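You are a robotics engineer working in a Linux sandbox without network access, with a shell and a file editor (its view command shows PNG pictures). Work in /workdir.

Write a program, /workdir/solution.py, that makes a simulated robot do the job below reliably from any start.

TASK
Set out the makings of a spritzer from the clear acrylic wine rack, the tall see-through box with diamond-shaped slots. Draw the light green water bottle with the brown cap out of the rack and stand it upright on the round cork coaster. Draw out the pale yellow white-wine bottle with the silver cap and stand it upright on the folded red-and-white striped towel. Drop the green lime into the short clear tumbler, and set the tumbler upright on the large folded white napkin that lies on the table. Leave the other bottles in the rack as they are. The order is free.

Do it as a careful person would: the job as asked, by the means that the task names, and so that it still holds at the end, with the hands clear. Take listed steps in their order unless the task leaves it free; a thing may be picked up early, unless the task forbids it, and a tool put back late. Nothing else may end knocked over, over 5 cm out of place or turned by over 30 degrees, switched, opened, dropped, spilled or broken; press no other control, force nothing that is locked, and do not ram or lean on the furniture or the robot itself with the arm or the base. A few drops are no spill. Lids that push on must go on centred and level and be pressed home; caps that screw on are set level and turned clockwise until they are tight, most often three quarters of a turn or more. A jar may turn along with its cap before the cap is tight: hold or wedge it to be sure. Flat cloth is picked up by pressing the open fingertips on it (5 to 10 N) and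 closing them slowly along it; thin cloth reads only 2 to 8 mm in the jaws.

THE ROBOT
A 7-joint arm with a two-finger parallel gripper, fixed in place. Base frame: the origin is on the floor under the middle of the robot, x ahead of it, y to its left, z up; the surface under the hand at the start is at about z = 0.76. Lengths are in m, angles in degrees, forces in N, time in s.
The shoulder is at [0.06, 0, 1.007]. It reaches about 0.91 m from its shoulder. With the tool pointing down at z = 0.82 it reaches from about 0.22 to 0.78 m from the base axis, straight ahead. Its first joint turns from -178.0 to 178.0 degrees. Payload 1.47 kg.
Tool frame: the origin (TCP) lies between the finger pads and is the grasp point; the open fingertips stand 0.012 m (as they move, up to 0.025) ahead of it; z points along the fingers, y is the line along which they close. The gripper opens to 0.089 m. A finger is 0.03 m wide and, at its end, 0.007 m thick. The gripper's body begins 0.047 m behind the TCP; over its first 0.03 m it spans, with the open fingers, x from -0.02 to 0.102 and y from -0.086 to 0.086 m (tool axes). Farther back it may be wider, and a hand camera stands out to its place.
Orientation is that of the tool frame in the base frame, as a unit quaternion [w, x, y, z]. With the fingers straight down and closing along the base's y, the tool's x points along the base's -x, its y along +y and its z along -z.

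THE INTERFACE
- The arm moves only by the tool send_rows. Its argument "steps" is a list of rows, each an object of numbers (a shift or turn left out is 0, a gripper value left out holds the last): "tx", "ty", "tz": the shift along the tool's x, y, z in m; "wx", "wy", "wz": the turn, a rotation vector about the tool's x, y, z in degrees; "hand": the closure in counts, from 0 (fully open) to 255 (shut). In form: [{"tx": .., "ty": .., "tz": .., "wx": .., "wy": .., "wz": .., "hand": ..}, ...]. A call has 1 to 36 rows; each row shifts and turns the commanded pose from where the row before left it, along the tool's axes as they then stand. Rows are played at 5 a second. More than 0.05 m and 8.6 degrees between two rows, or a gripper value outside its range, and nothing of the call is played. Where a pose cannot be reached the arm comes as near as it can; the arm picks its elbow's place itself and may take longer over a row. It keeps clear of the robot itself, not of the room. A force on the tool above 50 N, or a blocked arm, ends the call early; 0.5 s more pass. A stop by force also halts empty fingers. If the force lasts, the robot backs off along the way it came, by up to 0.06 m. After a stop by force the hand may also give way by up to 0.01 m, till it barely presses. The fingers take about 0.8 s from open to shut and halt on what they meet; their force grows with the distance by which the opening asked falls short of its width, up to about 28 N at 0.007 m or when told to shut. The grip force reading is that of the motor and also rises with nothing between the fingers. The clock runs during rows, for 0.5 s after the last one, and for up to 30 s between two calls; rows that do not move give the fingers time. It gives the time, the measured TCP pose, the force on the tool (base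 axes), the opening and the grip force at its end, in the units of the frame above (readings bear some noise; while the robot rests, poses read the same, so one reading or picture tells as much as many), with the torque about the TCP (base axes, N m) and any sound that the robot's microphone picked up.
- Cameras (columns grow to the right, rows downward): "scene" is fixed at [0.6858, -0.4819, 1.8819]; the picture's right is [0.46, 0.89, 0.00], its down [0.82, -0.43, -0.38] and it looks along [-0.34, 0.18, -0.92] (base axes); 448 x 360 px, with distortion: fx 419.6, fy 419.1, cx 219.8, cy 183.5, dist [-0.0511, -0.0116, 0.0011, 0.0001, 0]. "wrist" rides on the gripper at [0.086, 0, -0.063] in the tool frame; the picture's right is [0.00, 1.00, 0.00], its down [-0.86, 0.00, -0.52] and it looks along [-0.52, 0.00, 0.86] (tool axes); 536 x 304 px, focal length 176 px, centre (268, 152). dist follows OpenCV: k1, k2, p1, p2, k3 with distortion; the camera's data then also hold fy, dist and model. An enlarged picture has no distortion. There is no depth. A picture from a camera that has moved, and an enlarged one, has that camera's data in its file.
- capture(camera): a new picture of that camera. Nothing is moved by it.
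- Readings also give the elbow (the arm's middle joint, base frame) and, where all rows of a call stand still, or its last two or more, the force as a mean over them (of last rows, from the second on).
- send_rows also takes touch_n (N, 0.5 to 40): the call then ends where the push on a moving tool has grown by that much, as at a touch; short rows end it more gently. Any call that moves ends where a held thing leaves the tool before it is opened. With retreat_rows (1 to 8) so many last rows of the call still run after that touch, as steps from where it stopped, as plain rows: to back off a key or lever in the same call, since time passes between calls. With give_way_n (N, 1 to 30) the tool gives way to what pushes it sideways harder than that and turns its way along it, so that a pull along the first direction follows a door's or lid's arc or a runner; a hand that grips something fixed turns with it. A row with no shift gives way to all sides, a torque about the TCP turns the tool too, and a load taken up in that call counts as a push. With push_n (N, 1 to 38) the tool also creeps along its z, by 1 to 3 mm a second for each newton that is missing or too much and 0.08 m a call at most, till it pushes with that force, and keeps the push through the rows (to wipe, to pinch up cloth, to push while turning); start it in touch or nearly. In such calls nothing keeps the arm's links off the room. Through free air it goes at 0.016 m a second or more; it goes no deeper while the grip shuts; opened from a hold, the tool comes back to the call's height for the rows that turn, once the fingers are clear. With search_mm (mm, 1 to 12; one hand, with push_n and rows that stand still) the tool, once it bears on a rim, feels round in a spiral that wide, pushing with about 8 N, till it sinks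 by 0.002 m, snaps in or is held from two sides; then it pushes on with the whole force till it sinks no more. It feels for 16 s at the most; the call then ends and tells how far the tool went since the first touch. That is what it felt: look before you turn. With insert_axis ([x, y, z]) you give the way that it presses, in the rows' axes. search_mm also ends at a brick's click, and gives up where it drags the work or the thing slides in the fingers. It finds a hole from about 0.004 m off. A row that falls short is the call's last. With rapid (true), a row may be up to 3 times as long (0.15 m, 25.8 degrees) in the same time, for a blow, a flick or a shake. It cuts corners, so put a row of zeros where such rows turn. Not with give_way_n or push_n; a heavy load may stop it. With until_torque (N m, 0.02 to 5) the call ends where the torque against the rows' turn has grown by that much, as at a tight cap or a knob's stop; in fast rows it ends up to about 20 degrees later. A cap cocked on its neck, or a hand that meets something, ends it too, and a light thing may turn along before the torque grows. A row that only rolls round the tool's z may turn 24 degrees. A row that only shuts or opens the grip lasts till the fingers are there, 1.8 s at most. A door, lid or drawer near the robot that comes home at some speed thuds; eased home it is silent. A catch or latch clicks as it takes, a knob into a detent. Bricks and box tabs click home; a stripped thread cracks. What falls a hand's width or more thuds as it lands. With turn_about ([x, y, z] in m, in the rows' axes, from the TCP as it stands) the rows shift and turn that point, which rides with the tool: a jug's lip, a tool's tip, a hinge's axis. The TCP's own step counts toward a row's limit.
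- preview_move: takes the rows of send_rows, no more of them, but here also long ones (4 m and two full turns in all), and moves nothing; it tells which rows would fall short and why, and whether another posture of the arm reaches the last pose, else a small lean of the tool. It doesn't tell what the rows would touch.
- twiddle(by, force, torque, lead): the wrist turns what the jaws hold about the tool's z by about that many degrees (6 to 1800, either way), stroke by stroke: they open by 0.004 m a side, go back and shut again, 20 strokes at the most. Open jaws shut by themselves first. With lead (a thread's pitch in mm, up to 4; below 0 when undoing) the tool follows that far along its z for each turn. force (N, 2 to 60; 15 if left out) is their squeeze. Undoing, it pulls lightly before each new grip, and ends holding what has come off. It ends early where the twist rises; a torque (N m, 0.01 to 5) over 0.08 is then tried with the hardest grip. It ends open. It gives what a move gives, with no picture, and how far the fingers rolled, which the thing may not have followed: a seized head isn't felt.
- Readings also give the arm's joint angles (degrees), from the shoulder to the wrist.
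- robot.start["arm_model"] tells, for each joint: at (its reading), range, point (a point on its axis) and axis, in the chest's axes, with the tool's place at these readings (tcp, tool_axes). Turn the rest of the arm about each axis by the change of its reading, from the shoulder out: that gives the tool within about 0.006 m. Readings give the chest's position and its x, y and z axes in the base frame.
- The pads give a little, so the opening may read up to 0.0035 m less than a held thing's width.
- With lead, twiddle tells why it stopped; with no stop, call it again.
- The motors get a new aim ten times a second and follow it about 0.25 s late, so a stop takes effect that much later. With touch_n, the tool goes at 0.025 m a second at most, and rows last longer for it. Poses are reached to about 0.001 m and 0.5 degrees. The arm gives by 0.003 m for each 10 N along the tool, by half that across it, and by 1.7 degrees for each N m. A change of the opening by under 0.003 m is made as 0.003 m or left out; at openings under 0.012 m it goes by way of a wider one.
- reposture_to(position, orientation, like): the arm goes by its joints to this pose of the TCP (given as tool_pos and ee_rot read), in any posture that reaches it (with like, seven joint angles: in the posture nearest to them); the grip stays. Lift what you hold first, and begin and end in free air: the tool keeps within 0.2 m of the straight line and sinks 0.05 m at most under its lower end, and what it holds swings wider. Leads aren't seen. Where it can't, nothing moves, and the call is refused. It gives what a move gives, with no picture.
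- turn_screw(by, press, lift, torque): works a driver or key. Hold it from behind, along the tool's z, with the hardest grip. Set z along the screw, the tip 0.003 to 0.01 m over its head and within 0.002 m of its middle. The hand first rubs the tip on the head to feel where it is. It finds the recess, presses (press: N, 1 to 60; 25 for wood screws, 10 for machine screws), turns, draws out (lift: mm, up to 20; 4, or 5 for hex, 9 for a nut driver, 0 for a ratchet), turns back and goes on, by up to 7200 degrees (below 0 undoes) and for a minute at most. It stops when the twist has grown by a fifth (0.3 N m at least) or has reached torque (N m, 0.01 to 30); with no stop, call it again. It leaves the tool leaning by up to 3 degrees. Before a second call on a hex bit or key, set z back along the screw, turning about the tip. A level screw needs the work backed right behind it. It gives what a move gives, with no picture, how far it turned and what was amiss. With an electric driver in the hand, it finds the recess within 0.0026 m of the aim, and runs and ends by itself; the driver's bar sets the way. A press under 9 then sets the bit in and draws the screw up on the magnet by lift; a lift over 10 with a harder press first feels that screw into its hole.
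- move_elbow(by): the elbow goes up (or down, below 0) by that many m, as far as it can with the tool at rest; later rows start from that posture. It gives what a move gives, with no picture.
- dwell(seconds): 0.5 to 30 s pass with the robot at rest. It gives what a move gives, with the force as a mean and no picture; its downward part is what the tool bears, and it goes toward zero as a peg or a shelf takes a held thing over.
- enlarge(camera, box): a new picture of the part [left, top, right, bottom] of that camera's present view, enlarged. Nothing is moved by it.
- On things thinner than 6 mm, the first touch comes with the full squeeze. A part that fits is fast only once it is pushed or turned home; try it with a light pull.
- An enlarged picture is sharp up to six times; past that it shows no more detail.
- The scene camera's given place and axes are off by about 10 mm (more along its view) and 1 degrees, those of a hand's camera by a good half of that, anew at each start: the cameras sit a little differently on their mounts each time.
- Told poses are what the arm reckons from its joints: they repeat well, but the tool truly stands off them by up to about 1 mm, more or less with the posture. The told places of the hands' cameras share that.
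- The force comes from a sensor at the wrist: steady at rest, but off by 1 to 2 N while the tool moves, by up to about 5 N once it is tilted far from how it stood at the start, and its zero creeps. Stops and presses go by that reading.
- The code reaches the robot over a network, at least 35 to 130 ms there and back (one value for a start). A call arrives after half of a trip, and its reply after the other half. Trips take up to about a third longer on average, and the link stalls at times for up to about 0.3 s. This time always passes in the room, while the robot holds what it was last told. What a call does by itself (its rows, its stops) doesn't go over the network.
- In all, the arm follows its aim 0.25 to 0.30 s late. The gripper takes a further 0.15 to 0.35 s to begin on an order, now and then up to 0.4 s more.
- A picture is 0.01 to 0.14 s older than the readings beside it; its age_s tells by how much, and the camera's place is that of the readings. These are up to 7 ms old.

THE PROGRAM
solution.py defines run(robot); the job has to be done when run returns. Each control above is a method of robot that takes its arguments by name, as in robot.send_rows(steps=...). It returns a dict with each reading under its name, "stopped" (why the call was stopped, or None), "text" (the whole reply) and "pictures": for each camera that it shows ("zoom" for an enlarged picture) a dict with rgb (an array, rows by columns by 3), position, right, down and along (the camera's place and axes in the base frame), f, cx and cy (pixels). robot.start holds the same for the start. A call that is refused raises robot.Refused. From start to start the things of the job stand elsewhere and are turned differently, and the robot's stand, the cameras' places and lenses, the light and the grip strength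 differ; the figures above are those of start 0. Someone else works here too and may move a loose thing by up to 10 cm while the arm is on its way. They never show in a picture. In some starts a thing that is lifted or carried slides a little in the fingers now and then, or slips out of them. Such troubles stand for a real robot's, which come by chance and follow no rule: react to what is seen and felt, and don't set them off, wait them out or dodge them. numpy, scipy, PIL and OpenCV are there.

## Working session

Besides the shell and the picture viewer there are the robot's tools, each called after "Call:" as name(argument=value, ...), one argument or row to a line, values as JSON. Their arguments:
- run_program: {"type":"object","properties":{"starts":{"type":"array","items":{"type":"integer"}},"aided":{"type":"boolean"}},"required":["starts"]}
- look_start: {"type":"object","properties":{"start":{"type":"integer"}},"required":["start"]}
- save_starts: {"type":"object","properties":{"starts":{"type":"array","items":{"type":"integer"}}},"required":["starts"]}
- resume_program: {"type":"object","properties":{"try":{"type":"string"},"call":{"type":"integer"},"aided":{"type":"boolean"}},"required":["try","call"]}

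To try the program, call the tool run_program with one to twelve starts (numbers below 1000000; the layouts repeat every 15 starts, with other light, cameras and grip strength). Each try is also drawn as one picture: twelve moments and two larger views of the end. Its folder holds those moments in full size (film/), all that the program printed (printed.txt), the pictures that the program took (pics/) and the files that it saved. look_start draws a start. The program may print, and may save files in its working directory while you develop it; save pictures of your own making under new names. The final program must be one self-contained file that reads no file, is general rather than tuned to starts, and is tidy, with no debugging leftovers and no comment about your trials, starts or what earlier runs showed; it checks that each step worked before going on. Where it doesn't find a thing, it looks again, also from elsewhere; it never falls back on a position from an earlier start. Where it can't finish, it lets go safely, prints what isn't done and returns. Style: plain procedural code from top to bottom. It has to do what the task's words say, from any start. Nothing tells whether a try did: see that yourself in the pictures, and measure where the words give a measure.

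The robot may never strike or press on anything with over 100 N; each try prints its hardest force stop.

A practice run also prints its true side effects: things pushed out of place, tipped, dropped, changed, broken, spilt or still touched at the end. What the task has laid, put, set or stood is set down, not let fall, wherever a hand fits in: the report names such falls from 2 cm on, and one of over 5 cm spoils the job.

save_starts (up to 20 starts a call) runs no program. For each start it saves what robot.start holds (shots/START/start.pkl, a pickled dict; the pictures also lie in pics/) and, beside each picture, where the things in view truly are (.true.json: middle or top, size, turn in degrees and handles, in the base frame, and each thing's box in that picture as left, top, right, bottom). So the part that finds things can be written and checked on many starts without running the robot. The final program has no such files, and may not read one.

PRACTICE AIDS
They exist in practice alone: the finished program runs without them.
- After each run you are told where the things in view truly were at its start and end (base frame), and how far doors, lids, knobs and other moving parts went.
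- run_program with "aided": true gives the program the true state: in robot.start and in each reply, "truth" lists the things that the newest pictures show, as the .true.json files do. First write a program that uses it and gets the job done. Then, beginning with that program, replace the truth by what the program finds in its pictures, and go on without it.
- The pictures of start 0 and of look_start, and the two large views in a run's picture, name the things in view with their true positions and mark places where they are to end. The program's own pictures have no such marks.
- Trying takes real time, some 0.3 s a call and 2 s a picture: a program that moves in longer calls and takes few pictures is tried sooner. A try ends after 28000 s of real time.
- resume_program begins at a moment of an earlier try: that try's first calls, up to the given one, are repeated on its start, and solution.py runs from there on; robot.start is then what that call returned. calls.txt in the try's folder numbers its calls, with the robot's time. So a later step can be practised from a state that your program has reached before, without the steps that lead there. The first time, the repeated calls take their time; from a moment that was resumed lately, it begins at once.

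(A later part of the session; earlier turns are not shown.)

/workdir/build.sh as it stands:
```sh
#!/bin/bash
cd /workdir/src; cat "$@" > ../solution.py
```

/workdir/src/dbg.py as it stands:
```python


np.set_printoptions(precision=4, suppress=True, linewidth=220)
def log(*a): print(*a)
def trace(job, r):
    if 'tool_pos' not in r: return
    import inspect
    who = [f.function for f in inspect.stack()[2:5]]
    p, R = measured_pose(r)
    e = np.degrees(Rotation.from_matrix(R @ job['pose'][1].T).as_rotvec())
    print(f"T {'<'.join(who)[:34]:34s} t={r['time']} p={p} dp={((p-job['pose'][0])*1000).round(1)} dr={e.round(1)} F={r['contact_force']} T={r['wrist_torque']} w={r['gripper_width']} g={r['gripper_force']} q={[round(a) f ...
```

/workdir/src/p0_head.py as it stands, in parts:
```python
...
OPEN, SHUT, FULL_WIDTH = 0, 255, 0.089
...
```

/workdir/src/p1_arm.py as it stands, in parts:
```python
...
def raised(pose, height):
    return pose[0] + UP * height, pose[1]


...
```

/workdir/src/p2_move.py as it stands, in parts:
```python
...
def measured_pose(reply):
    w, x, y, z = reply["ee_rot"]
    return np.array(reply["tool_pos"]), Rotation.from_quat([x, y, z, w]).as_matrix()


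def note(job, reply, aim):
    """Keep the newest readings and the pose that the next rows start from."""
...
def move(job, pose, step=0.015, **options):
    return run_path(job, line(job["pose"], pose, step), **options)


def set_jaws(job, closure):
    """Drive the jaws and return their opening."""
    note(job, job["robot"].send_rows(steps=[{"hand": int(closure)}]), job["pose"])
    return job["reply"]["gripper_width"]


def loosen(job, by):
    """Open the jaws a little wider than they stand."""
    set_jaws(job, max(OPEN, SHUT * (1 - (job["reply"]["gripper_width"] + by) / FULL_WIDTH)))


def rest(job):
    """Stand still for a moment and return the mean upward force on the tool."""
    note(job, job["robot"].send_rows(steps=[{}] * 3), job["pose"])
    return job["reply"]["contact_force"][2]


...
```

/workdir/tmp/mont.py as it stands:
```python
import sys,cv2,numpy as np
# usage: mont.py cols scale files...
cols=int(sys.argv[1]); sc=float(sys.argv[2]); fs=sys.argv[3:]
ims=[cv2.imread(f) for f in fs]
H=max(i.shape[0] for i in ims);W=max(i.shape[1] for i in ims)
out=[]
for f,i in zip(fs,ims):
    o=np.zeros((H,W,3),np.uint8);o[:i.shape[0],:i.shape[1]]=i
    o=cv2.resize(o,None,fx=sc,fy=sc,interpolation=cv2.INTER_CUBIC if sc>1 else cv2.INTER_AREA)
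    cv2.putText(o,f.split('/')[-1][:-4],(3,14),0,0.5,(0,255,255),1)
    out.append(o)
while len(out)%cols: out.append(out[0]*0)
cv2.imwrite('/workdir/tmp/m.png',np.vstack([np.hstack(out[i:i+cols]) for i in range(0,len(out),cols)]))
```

View /workdir/runs/014_start1/film.png

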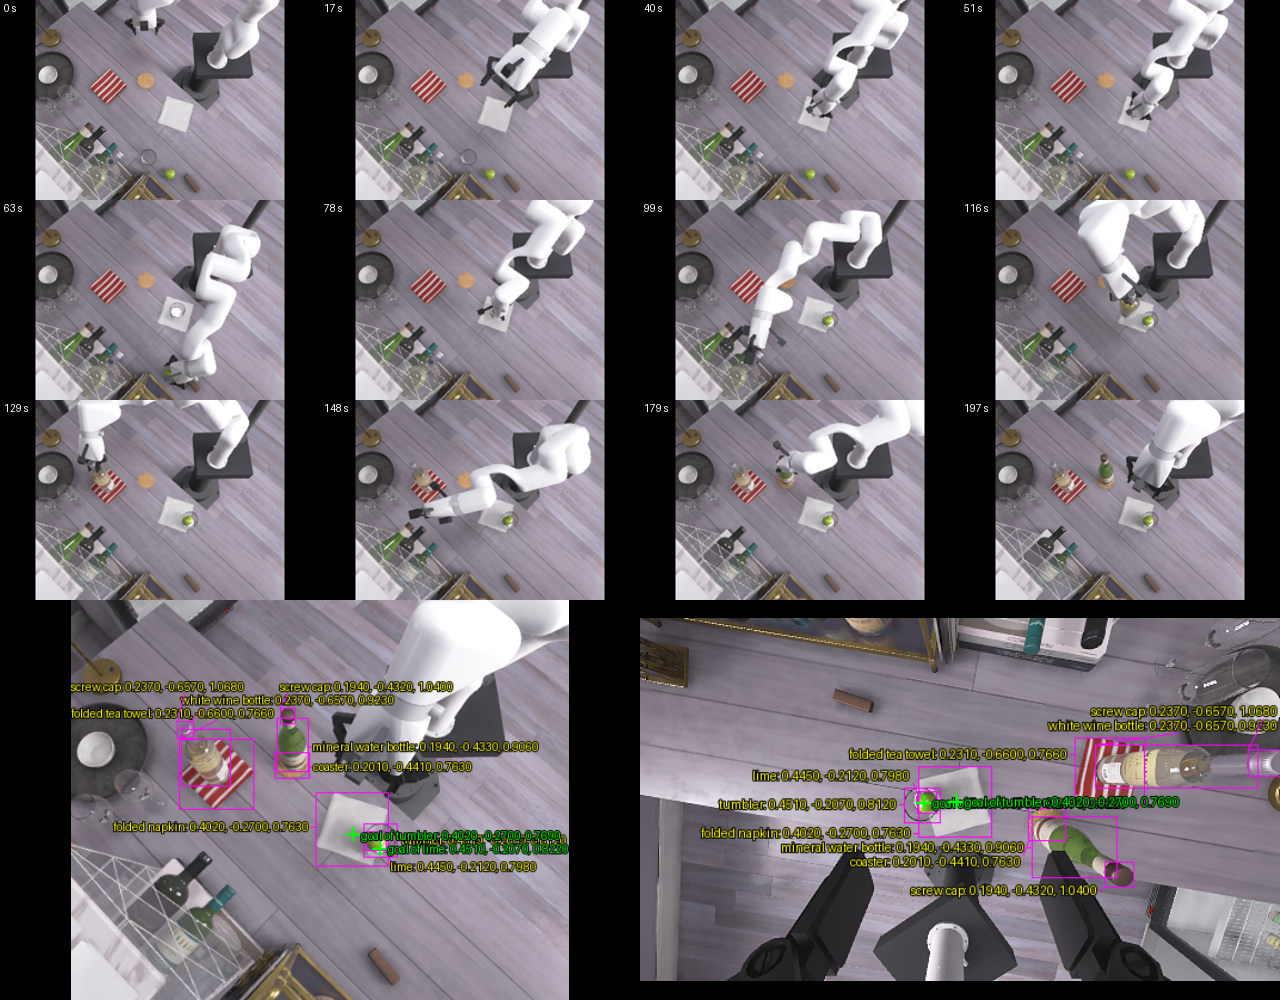

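```bash
cd /workdir; cat > solution.py <<'E'
def run(robot):
    robot.dwell(seconds=0.5)
E
```

```text
(no output)
```

Call:
resume_program(
  try="014_start1",
  call=41,
  aided=true,
)

```text
start 1: the program ran to its end; ended at 75 s after 1 calls; force stops 0; side effects: lime is still touched; picture: runs/015_start1/film.png
truly, at the start (base frame, m): mineral water bottle middle [0.613, -0.725, 1.128], turned 45.0 degrees; coaster middle [0.199, -0.44, 0.763], turned -27.0 degrees; lime middle [0.722, -0.319, 0.783], turned -72.0 degrees; tumbler middle [0.634, -0.423, 0.806], turned 25.0 degrees; folded napkin middle [0.401, -0.271, 0.763], turned 160.0 degrees; white wine bottle middle [0.722, -0.618, 1.128], turned 45.0 degrees; folded tea towel middle [0.232, -0.659, 0.768], turned -135.0 degrees
truly, at the end (base frame, m): mineral water bottle middle [0.613, -0.725, 1.128], turned 45.0 degrees; coaster middle [0.199, -0.44, 0.763], turned -27.0 degrees; lime middle [0.4, -0.269, 0.903], turned -72.0 degrees; tumbler middle [0.401, -0.271, 0.812], turned 24.0 degrees; folded napkin middle [0.401, -0.271, 0.763], turned 160.0 degrees; white wine bottle middle [0.722, -0.618, 1.128], turned 45.0 degrees; folded tea towel middle [0.232, -0.659, 0.768], turned -135.0 degrees; screw cap middle [0.579, -0.582, 0.9], turned 45.0 degrees; foil capsule middle [0.523, -0.635, 0.979], turned 45.0 degrees; screw cap middle [0.62, -0.516, 1.127], turned 45.0 degrees; record brush middle [0.771, -0.205, 0.771], turned -143.0 degrees; screw cap middle [0.518, -0.63, 1.127], turned 45.0 degrees
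```

Call:
resume_program(
  try="014_start1",
  call=44,
  aided=true,
)

```text
start 1: the program ran to its end; ended at 82 s after 1 calls; force stops 0; side effects: lime is still touched; tumbler is still touched; picture: runs/016_start1/film.png
truly, at the start (base frame, m): mineral water bottle middle [0.613, -0.725, 1.128], turned 45.0 degrees; coaster middle [0.199, -0.44, 0.763], turned -27.0 degrees; lime middle [0.722, -0.319, 0.783], turned -72.0 degrees; tumbler middle [0.634, -0.423, 0.806], turned 25.0 degrees; folded napkin middle [0.401, -0.271, 0.763], turned 160.0 degrees; white wine bottle middle [0.722, -0.618, 1.128], turned 45.0 degrees; folded tea towel middle [0.232, -0.659, 0.768], turned -135.0 degrees
truly, at the end (base frame, m): mineral water bottle middle [0.613, -0.725, 1.128], turned 45.0 degrees; coaster middle [0.199, -0.44, 0.763], turned -27.0 degrees; lime middle [0.4, -0.269, 0.855], turned -73.0 degrees; tumbler middle [0.401, -0.27, 0.813], turned 24.0 degrees; folded napkin middle [0.401, -0.271, 0.763], turned 160.0 degrees; white wine bottle middle [0.722, -0.618, 1.128], turned 45.0 degrees; folded tea towel middle [0.232, -0.659, 0.768], turned -135.0 degrees; screw cap middle [0.579, -0.582, 0.9], turned 45.0 degrees; record brush middle [0.771, -0.205, 0.771], turned -143.0 degrees; foil capsule middle [0.523, -0.635, 0.979], turned 45.0 degrees; screw cap middle [0.62, -0.516, 1.127], turned 45.0 degrees
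```

```bash
cd /workdir; cat > src/t4.py <<'E'

def run(robot):
    st=robot.start
    job={'robot':robot,'seen':{}}
    note(job,st,measured_pose(st))
    top=job['pose']
    move(job,(np.r_[top[0][:2],0.858+0.026],top[1]),0.003,touch_n=2.5)
    robot.capture(camera='wrist')
    loosen(job,0.016)
    rest(job)
    robot.capture(camera='wrist')
    move(job,raised(top,0.03))
    set_jaws(job,OPEN)
    robot.capture(camera='wrist')
E
./build.sh p0_head.py p1_arm.py p2_move.py dbg.py t4.py
```

```text
(no output)
```

Call:
resume_program(
  try="014_start1",
  call=41,
  aided=true,
)

```text
start 1: the program ran to its end; ended at 82 s after 8 calls; force stops 0; side effects: none; picture: runs/017_start1/film.png
truly, at the start (base frame, m): mineral water bottle middle [0.613, -0.725, 1.128], turned 45.0 degrees; coaster middle [0.199, -0.44, 0.763], turned -27.0 degrees; lime middle [0.722, -0.319, 0.783], turned -72.0 degrees; tumbler middle [0.634, -0.423, 0.806], turned 25.0 degrees; folded napkin middle [0.401, -0.271, 0.763], turned 160.0 degrees; white wine bottle middle [0.722, -0.618, 1.128], turned 45.0 degrees; folded tea towel middle [0.232, -0.659, 0.768], turned -135.0 degrees
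truly, at the end (base frame, m): mineral water bottle middle [0.613, -0.725, 1.128], turned 45.0 degrees; coaster middle [0.199, -0.44, 0.763], turned -27.0 degrees; lime middle [0.401, -0.267, 0.802], turned -82.0 degrees; tumbler middle [0.401, -0.271, 0.812], turned 24.0 degrees; folded napkin middle [0.401, -0.271, 0.763], turned 160.0 degrees; white wine bottle middle [0.722, -0.618, 1.128], turned 45.0 degrees; folded tea towel middle [0.232, -0.659, 0.768], turned -135.0 degrees; screw cap middle [0.579, -0.582, 0.9], turned 45.0 degrees; screw cap middle [0.62, -0.516, 1.127], turned 45.0 degrees; foil capsule middle [0.523, -0.635, 0.979], turned 45.0 degrees; record brush middle [0.771, -0.205, 0.771], turned -143.0 degrees; screw cap middle [0.518, -0.63, 1.127], turned 45.0 degrees
T run<<module><_run_code             t=73.9 p=[ 0.4004 -0.2701  0.915 ] dp=[0. 0. 0.] dr=[0. 0. 0.] F=[-0.2, 0.3, -0.6] T=[-0.05, -0.03, 0.0] w=0.0435 g=26.8 q=[-46, -3, 8, 130, 1, 53, 33]  
T run_path<move<run                  t=76.7 p=[ 0.4    -0.2704  0.8839] dp=[-0.4 -0.3 -0.1] dr=[0.1 0.1 0. ] F=[-0.1, 0.3, -0.6] T=[-0.05, -0.01, 0.0] w=0.0435 g=26.6 q=[-46, 0, 8, 132, 0, 48, 33]  
T set_jaws<loosen<run                t=77.9 p=[ 0.4    -0.2705  0.8841] dp=[-0.4 -0.4  0.1] dr=[0. 0. 0.] F=[-0.1, 0.3, 0.0] T=[-0.04, -0.01, 0.0] w=0.0599 g=0.1 q=[-46, 0, 8, 132, 0, 48, 33]  
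T rest<run<<module>                  t=79.0 p=[ 0.3999 -0.2704  0.8841] dp=[-0.5 -0.3  0.1] dr=[0.1 0.1 0. ] F=[0.0, 0.2, 0.0] T=[-0.02, 0.0, 0.0] w=0.0599 g=0.0 q=[-46, 0, 8, 132, 0, 48, 33]  
T run_path<move<run                  t=80.6 p=[ 0.3999 -0.2707  0.9464] dp=[-0.5 -0.6  1.4] dr=[0. 0. 0.] F=[-0.2, 0.2, -0.3] T=[-0.03, -0.03, 0.0] w=0.0599 g=0.2 q=[-46, -6, 7, 127, 1, 59, 33]  
T set_jaws<run<<module>              t=82.0 p=[ 0.3998 -0.2707  0.9461] dp=[-0.6 -0.6  1.1] dr=[0. 0. 0.] F=[-0.2, 0.1, -0.2] T=[-0.02, -0.03, -0.01] w=0.0888 g=0.0 q=[-46, -6, 7, 127, 1, 59, 33]
```

```bash
cd /workdir; P=runs/014_start1/pics; python tmp/mont.py 3 1 $P/017_wrist.png $P/019_wrist.png $P/026_wrist.png $P/038_wrist.png $P/041_wrist.png $P/043_wrist.png $P/050_wrist.png $(ls runs/017_start1/pics/*wrist.png | tail -2) $P/063_wrist.png $P/065_wrist.png $P/089_wrist.png $P/093_wrist.png $P/095_wrist.png $P/118_wrist.png
```

```text
(no output)
```

View /workdir/tmp/m.png

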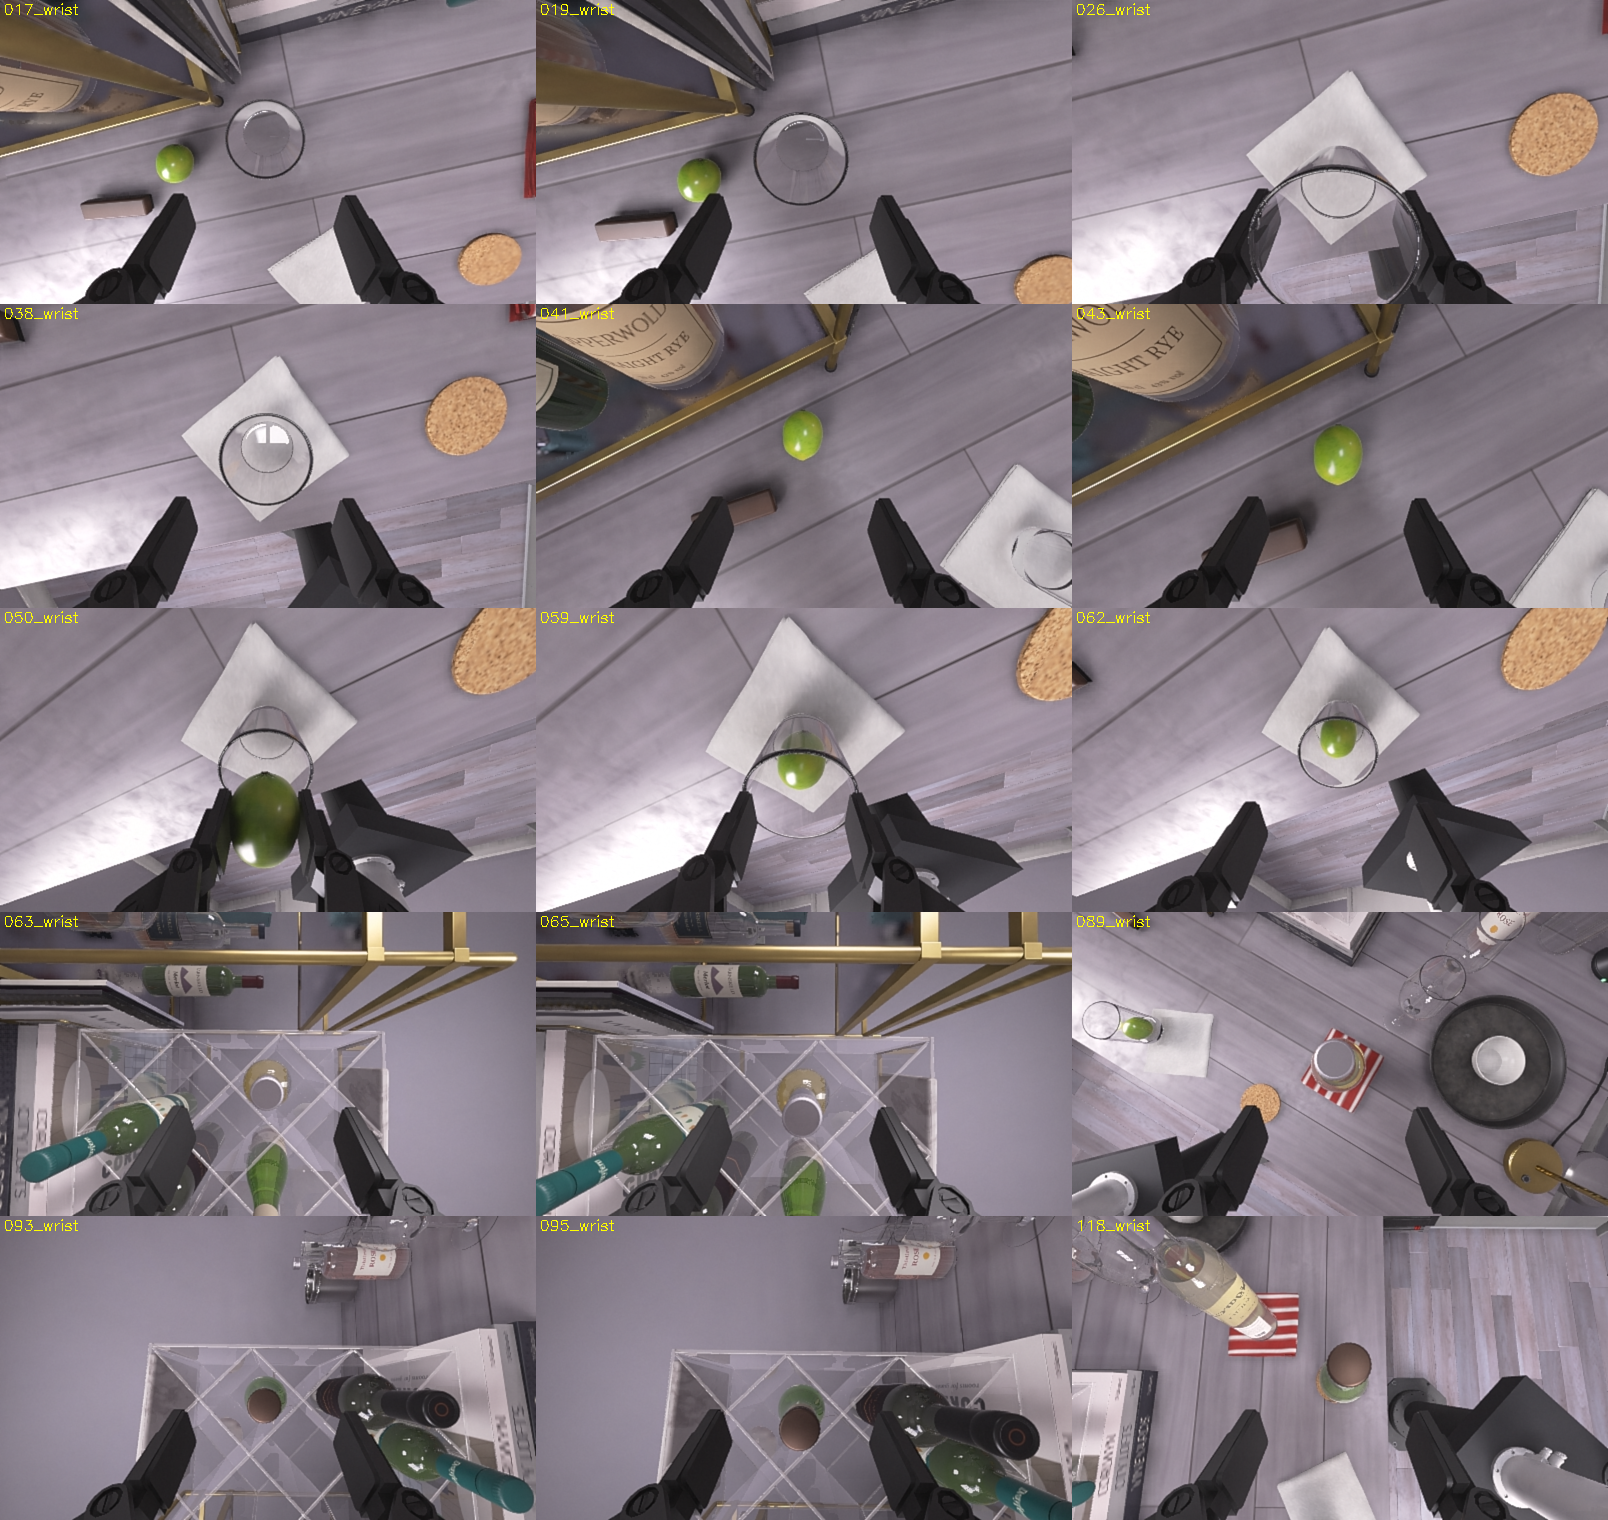

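```bash
cd /workdir && ls && cat build.sh && cat src/p0_head.py src/p1_arm.py
```

```text
build.sh
pics
runs
shots
solution.py
src
start0
tmp
#!/bin/bash
cd /workdir/src; cat "$@" > ../solution.py
"""Set out the makings of a spritzer: two bottles from the rack, and a lime in a tumbler."""

import cv2
import numpy as np
from scipy import ndimage
from scipy.optimize import least_squares, minimize
from scipy.spatial.transform import Rotation

rad = np.radians
UP = np.array([0.0, 0.0, 1.0])
TABLE = 0.76
ELBOW_STRETCHED = rad(28)
OPEN, SHUT, FULL_WIDTH = 0, 255, 0.089

# Sizes in m, weights in N. "width" is what the jaws should read when they hold the thing.
# For a bottle, "out" is how far it sticks out of the rack and "grip" where the pads take its
# neck, both measured from the top of the cap. "leeway" is how far off the middle a thing may stand.
THINGS = {
    "tumbler": {"height": 0.092, "radius": 0.04, "weight": 2.5, "width": (0.07, 0.084), "goal": "napkin"},
    "lime": {"height": 0.046, "radius": 0.03, "width": (0.038, 0.063), "goal": "tumbler"},
    "white-wine bottle": {"height": 0.305, "radius": 0.038, "weight": 12, "width": (0.026, 0.037),
                          "out": 0.106, "grip": 0.046, "goal": "towel"},
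    "water bottle": {"height": 0.2835, "radius": 0.039, "weight": 10.5, "width": (0.027, 0.039),
                     "out": 0.098, "grip": 0.046, "goal": "coaster"},
    "napkin": {"height": 0.007, "radius": 0.083, "leeway": 0.02},
    "towel": {"height": 0.017, "radius": 0.08, "leeway": 0.02},
    "coaster": {"height": 0.006, "radius": 0.05, "leeway": 0.01},
}
WINE, WATER = BOTTLES = "white-wine bottle", "water bottle"
CAP_RADIUS = 0.0158
SLOT_PITCH = 0.153
HOVER = 0.05

# The hand as balls (x, y, z, radius) in the tool frame: body, knuckles and camera; open fingers.
HAND = np.array([(0, 0, -0.125, 0.045), (0, 0.02, -0.09, 0.04), (0, -0.02, -0.09, 0.04),
                 (0, 0.06, -0.06, 0.026), (0, -0.06, -0.06, 0.026),
                 (0.086, 0, -0.068, 0.023), (0.06, 0, -0.11, 0.02), (-0.048, 0, -0.1, 0.022)])
OPEN_HAND = np.vstack([HAND, [(0, 0.053, -0.025, 0.017), (0, -0.053, -0.025, 0.017),
                              (0, 0.046, 0, 0.014), (0, -0.046, 0, 0.014)]])
MAST = np.array([-0.09, 0.165, 0.7])


class Setback(Exception):
    """A step went wrong or can't be carried out; the message says why."""
# ---------------------------------------------------------------- geometry

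def unit(v):
    return v / np.linalg.norm(v, axis=-1, keepdims=True)


def heading(angle):
    """The level unit vector at an azimuth (radians)."""
    return np.array([np.cos(angle), np.sin(angle), 0.0])


def azimuth(v):
    return np.arctan2(v[1], v[0])


def wrap(angle):
    return (angle + np.pi) % (2 * np.pi) - np.pi


def turn(axis, angle):
    return Rotation.from_rotvec(unit(np.asarray(axis, float)) * angle).as_matrix()


def tool_axes(angle, pitch, roll=0.0):
    """Tool axes with the fingers toward an azimuth, pitched down; camera on top at roll 0."""
    z = heading(angle) * np.cos(pitch) - UP * np.sin(pitch)
    y = heading(angle - np.pi / 2)
    return np.column_stack([np.cross(y, z), y, z]) @ turn(UP, roll)


def line(start, end, step=0.02, swing=rad(5)):
    """Poses from start (left out) to end, straight and evenly spaced."""
    (p0, r0), (p1, r1) = start, end
    spin = Rotation.from_matrix(r1 @ r0.T).as_rotvec()
    count = int(max(np.linalg.norm(p1 - p0) / step, np.linalg.norm(spin) / swing)) + 1
    return [(p0 + (p1 - p0) * s, Rotation.from_rotvec(spin * s).as_matrix() @ r0)
            for s in np.arange(1, count + 1) / count]


def dense(start, poses, step, swing):
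    """The path from start through the poses, in as many steps as keep each of them short."""
    path = []
    for pose, following in zip(poses, poses[1:] + [None]):
        last = path[-1] if path else start
        if following is None or len(line(last, following, step, swing)) > 1:
            path += line(last, pose, step, swing)
    return path


def backed_off(pose, distance):
    return pose[0] - pose[1][:, 2] * distance, pose[1]


def raised(pose, height):
    return pose[0] + UP * height, pose[1]


# ---------------------------------------------------------------- arm model

def arm_model(start):
    """The arm's joints in the base frame, from the robot's own description."""
    told = start["arm_model"]
    origin, axes = np.array(start["chest position"]), np.array(start["chest axes"]).T
    axis = unit(np.array(told["axis"]) @ axes.T)
    camera = start["pictures"]["scene"]
    eye, along = np.array(camera["position"]), np.array(camera["along"])
    return {"ahead": heading(azimuth(eye + along * (TABLE - eye[2]) / along[2])),
            "at": rad(told["at"]), "range": rad(told["range"]), "axis": axis,
            "cross": np.array([np.cross(np.eye(3), a) for a in axis]),
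            "point": origin + np.array(told["point"]) @ axes.T,
            "tcp": origin + axes @ told["tcp"], "tool": axes @ np.array(told["tool_axes"]).T}


def kinematics(arm, q):
    """Joint points, joint axes, TCP and tool axes for postures q (..., 7)."""
    rot = np.broadcast_to(np.eye(3), q.shape[:-1] + (3, 3))
    shift, points, axes = 0.0, [], []
    for i, cross in enumerate(arm["cross"]):
        points.append(rot @ arm["point"][i] + shift)
        axes.append(rot @ arm["axis"][i])
        angle = (q[..., i] - arm["at"][i])[..., None, None]
        rot = rot @ (np.eye(3) + np.sin(angle) * cross + (1 - np.cos(angle)) * (cross @ cross))
        shift = points[-1] - rot @ arm["point"][i]
    return np.stack(points, -2), np.stack(axes, -2), rot @ arm["tcp"] + shift, rot @ arm["tool"]


def jacobians(arm, q):
    """TCP, tool axes and the transposed Jacobian, with turns counted at a lever of 0.3 m."""
    points, joints, tcp, tool = kinematics(arm, q)
    return tcp, tool, np.concatenate([np.cross(joints, tcp[..., None, :] - points), 0.3 * joints], -1)


def solve(arm, q, position, axes, rounds):
    """Least joint motion from postures q (n, 7) to a pose; also how far each still misses it."""
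    for _ in range(rounds):
        tcp, tool, jacobian = jacobians(arm, q)
        spin = Rotation.from_matrix(axes @ tool.swapaxes(1, 2)).as_rotvec()
        error = np.hstack([position - tcp, 0.3 * spin])
        gram = jacobian.swapaxes(1, 2) @ jacobian + 1e-4 * np.eye(6)
        step = (jacobian @ np.linalg.solve(gram, error[..., None]))[..., 0]
        q = q + step * np.minimum(1, 0.5 / (np.abs(step).max(1, keepdims=True) + 1e-9))
    return q, np.linalg.norm(error, axis=1)


def postures(arm, pose, tries=60):
    """Distinct postures that reach a pose within the joints' ranges."""
    low, high = arm["range"].T
    seeds = np.random.default_rng(0).uniform(0.8 * low, 0.8 * high, (tries, 7))
    q, miss = solve(arm, seeds, *pose, rounds=30)
    q = wrap(q)
    found = []
    for one in q[(miss < 1e-3) & (joint_room(arm, q) > 0)]:
        if all(np.abs(one - other).max() > rad(15) for other in found):
            found.append(one)
    return np.reshape(found, (-1, 7))


def joint_room(arm, q):
    """How far the postures stay from the joint limits and from a stretched elbow (radians)."""
    low, high = arm["range"].T.copy()
    low[3] = ELBOW_STRETCHED
    return np.minimum(q - low, high - q).min(-1) - rad(4)


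def box(frame, low, high, radius=0.0):
    """An obstacle: a box in a frame (origin, axes), grown by a radius."""
    return frame[0], frame[1], np.array(low, float), np.array(high, float), radius


def column(foot, height, radius):
    """An upright round obstacle."""
    core = 0.45 * radius
    return box((foot, np.eye(3)), (-core, -core, 0), (core, core, height - core), radius - core)


def gaps_to(obstacles, balls, radii):
    """The least gap between balls (..., n, 3) and the obstacles."""
    gap = np.inf
    for origin, axes, low, high, radius in obstacles:
        local = (balls - origin) @ axes
        outside = np.linalg.norm(local - np.clip(local, low, high), axis=-1)
        gap = np.minimum(gap, (outside - radii).min(-1) - radius)
    return gap


def clearance(arm, q, obstacles, hand):
    """The least gap between arm and hand (balls in the tool frame) and the room or the robot."""
    points, joints, tcp, tool = kinematics(arm, q)
    shoulder, elbow, wrist, flange = (points[..., i, :] for i in (1, 3, 4, 6))
    forearm, fingers = joints[..., 4, :], joints[..., 6, :]
    links = [((shoulder + elbow) / 2, 0.09), (elbow, 0.1), (wrist - 0.3 * forearm, 0.07),
             (wrist - 0.2 * forearm, 0.06), (wrist - 0.1 * forearm, 0.075), (wrist, 0.085),
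             (flange - 0.1 * fingers, 0.06), (flange - 0.03 * fingers, 0.05)]
    balls = np.concatenate([np.stack([centre for centre, _ in links], -2),
                            tcp[..., None, :] + hand[:, :3] @ tool.swapaxes(-1, -2)], -2)
    radii = np.r_[[radius for _, radius in links], hand[:, 3]]
    gap = (balls[..., 2] - radii)[..., :len(links) + len(HAND)].min(-1) - TABLE
    gap = np.minimum(gap, gaps_to(obstacles, balls, radii))
    own = ((MAST, MAST + 1.3 * UP, 0.02, 0), (shoulder, shoulder - 0.3 * UP, 0.085, 4),
           (shoulder, elbow, 0.075, 4), (wrist - 0.3 * forearm, wrist - 0.05 * forearm, 0.05, len(links)))
    for start, end, radius, first in own:
        link, offset = (end - start)[..., None, :], balls[..., first:, :] - start[..., None, :]
        share = np.clip((offset * link).sum(-1) / (link * link).sum(-1), 0, 1)
        apart = np.linalg.norm(offset - share[..., None] * link, axis=-1)
        gap = np.minimum(gap, 2 * ((apart - radii[first:]).min(-1) - radius))
    return gap


def follow(arm, q, path, obstacles, hand, wanted=0.03):
    """Where postures q (n, 7) end when the tool runs through a path, and how well each does.

    A pose of the path may hold one value for each posture. The grade is 1 at best and lies below
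    0 where the arm can't follow or would touch something. wanted is the gap that counts as full,
    for all poses or for each."""
    grade, track = np.ones(len(q)), []
    lack = np.clip(0.008 - clearance(arm, q, obstacles, hand), 0, None)
    for position, axes in path:
        q, miss = solve(arm, q, position, axes, rounds=3)
        grade[miss > 1e-3] = -1
        track.append(q)
    track = np.array(track)
    grade = np.minimum(grade, joint_room(arm, track).min(0) / rad(20))
    alive = grade > 0
    jacobian = jacobians(arm, track[:, alive])[2]
    agility = np.sqrt(np.abs(np.linalg.eigvalsh(jacobian.swapaxes(-1, -2) @ jacobian)[..., 0]))
    allowed = np.linspace(1, -3, len(track)).clip(0)[:, None] * lack[alive]
    gaps = (clearance(arm, track[:, alive], obstacles, hand) + allowed) / np.reshape(wanted, (-1, 1))
    grade[alive] = np.minimum(grade[alive], np.minimum(gaps, (agility - 0.015) / 0.03).min(0))
    return q, grade


def routes(arm, start, pose, obstacles, hand, seed, count=240):
    """Ways of the tool from posture start to a pose, which end in various postures.

    The arm picks its own posture as it follows the tool, so the way decides how it arrives.
    Returns the ways (positions, axes), the postures at their ends and their grades, best first."""
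    random = np.random.default_rng(seed)
    position, axes = kinematics(arm, start)[2:]
    goals = postures(arm, pose)
    goals = goals[np.argsort(np.linalg.norm(goals - start, axis=1))]
    share = np.linspace(0, 1, 41)[1:, None, None]
    spin = Rotation.from_matrix(pose[1] @ axes.T).as_rotvec()
    positions = position + share * (pose[0] - position)
    turns = Rotation.from_rotvec(share[:, 0] * spin).as_matrix()[:, None] @ axes
    if len(goals):
        goal = goals[(random.random(count) ** 2 * len(goals)).astype(int)]
        bend = random.normal(0, 1, (count, 7)) * random.random((count, 1))
        curved = kinematics(arm, start + share * (goal - start) + 4 * share * (1 - share) * bend)[2:]
        positions, turns = np.hstack([positions, curved[0]]), np.hstack([turns, curved[1]])
    wanted = np.interp(share.ravel(), (0, 0.3, 0.8, 1), (0.015, 0.055, 0.055, 0.03))
    obstacles = obstacles + [box((UP * TABLE, np.eye(3)), (-2, -2, -1), (2, 2, 0.06))]
    q, grade = follow(arm, np.tile(start, (positions.shape[1], 1)), zip(positions, turns), obstacles, hand, wanted)
    length = (np.linalg.norm(np.diff(positions, axis=0), axis=-1)
              + 0.15 * np.linalg.norm(np.diff(turns, axis=0), axis=(-1, -2))).sum(0)
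    grade = np.minimum(1, grade / 0.7) / (1 + 0.4 * (length - length[0]))
    astray = (positions[..., 2] > 1.55) | (positions @ arm["ahead"] < 0.1)
    grade[astray[8:].any(0)] = -1
    order = [i for i in np.argsort(-grade) if grade[i] > 0]
    kept = []
    for i in order:
        if all(np.abs(q[i] - q[k]).max() > rad(12) for k in kept):
            kept.append(i)
    return [list(zip(positions[:, i], turns[:, i])) for i in kept], q[kept], grade[kept]
```

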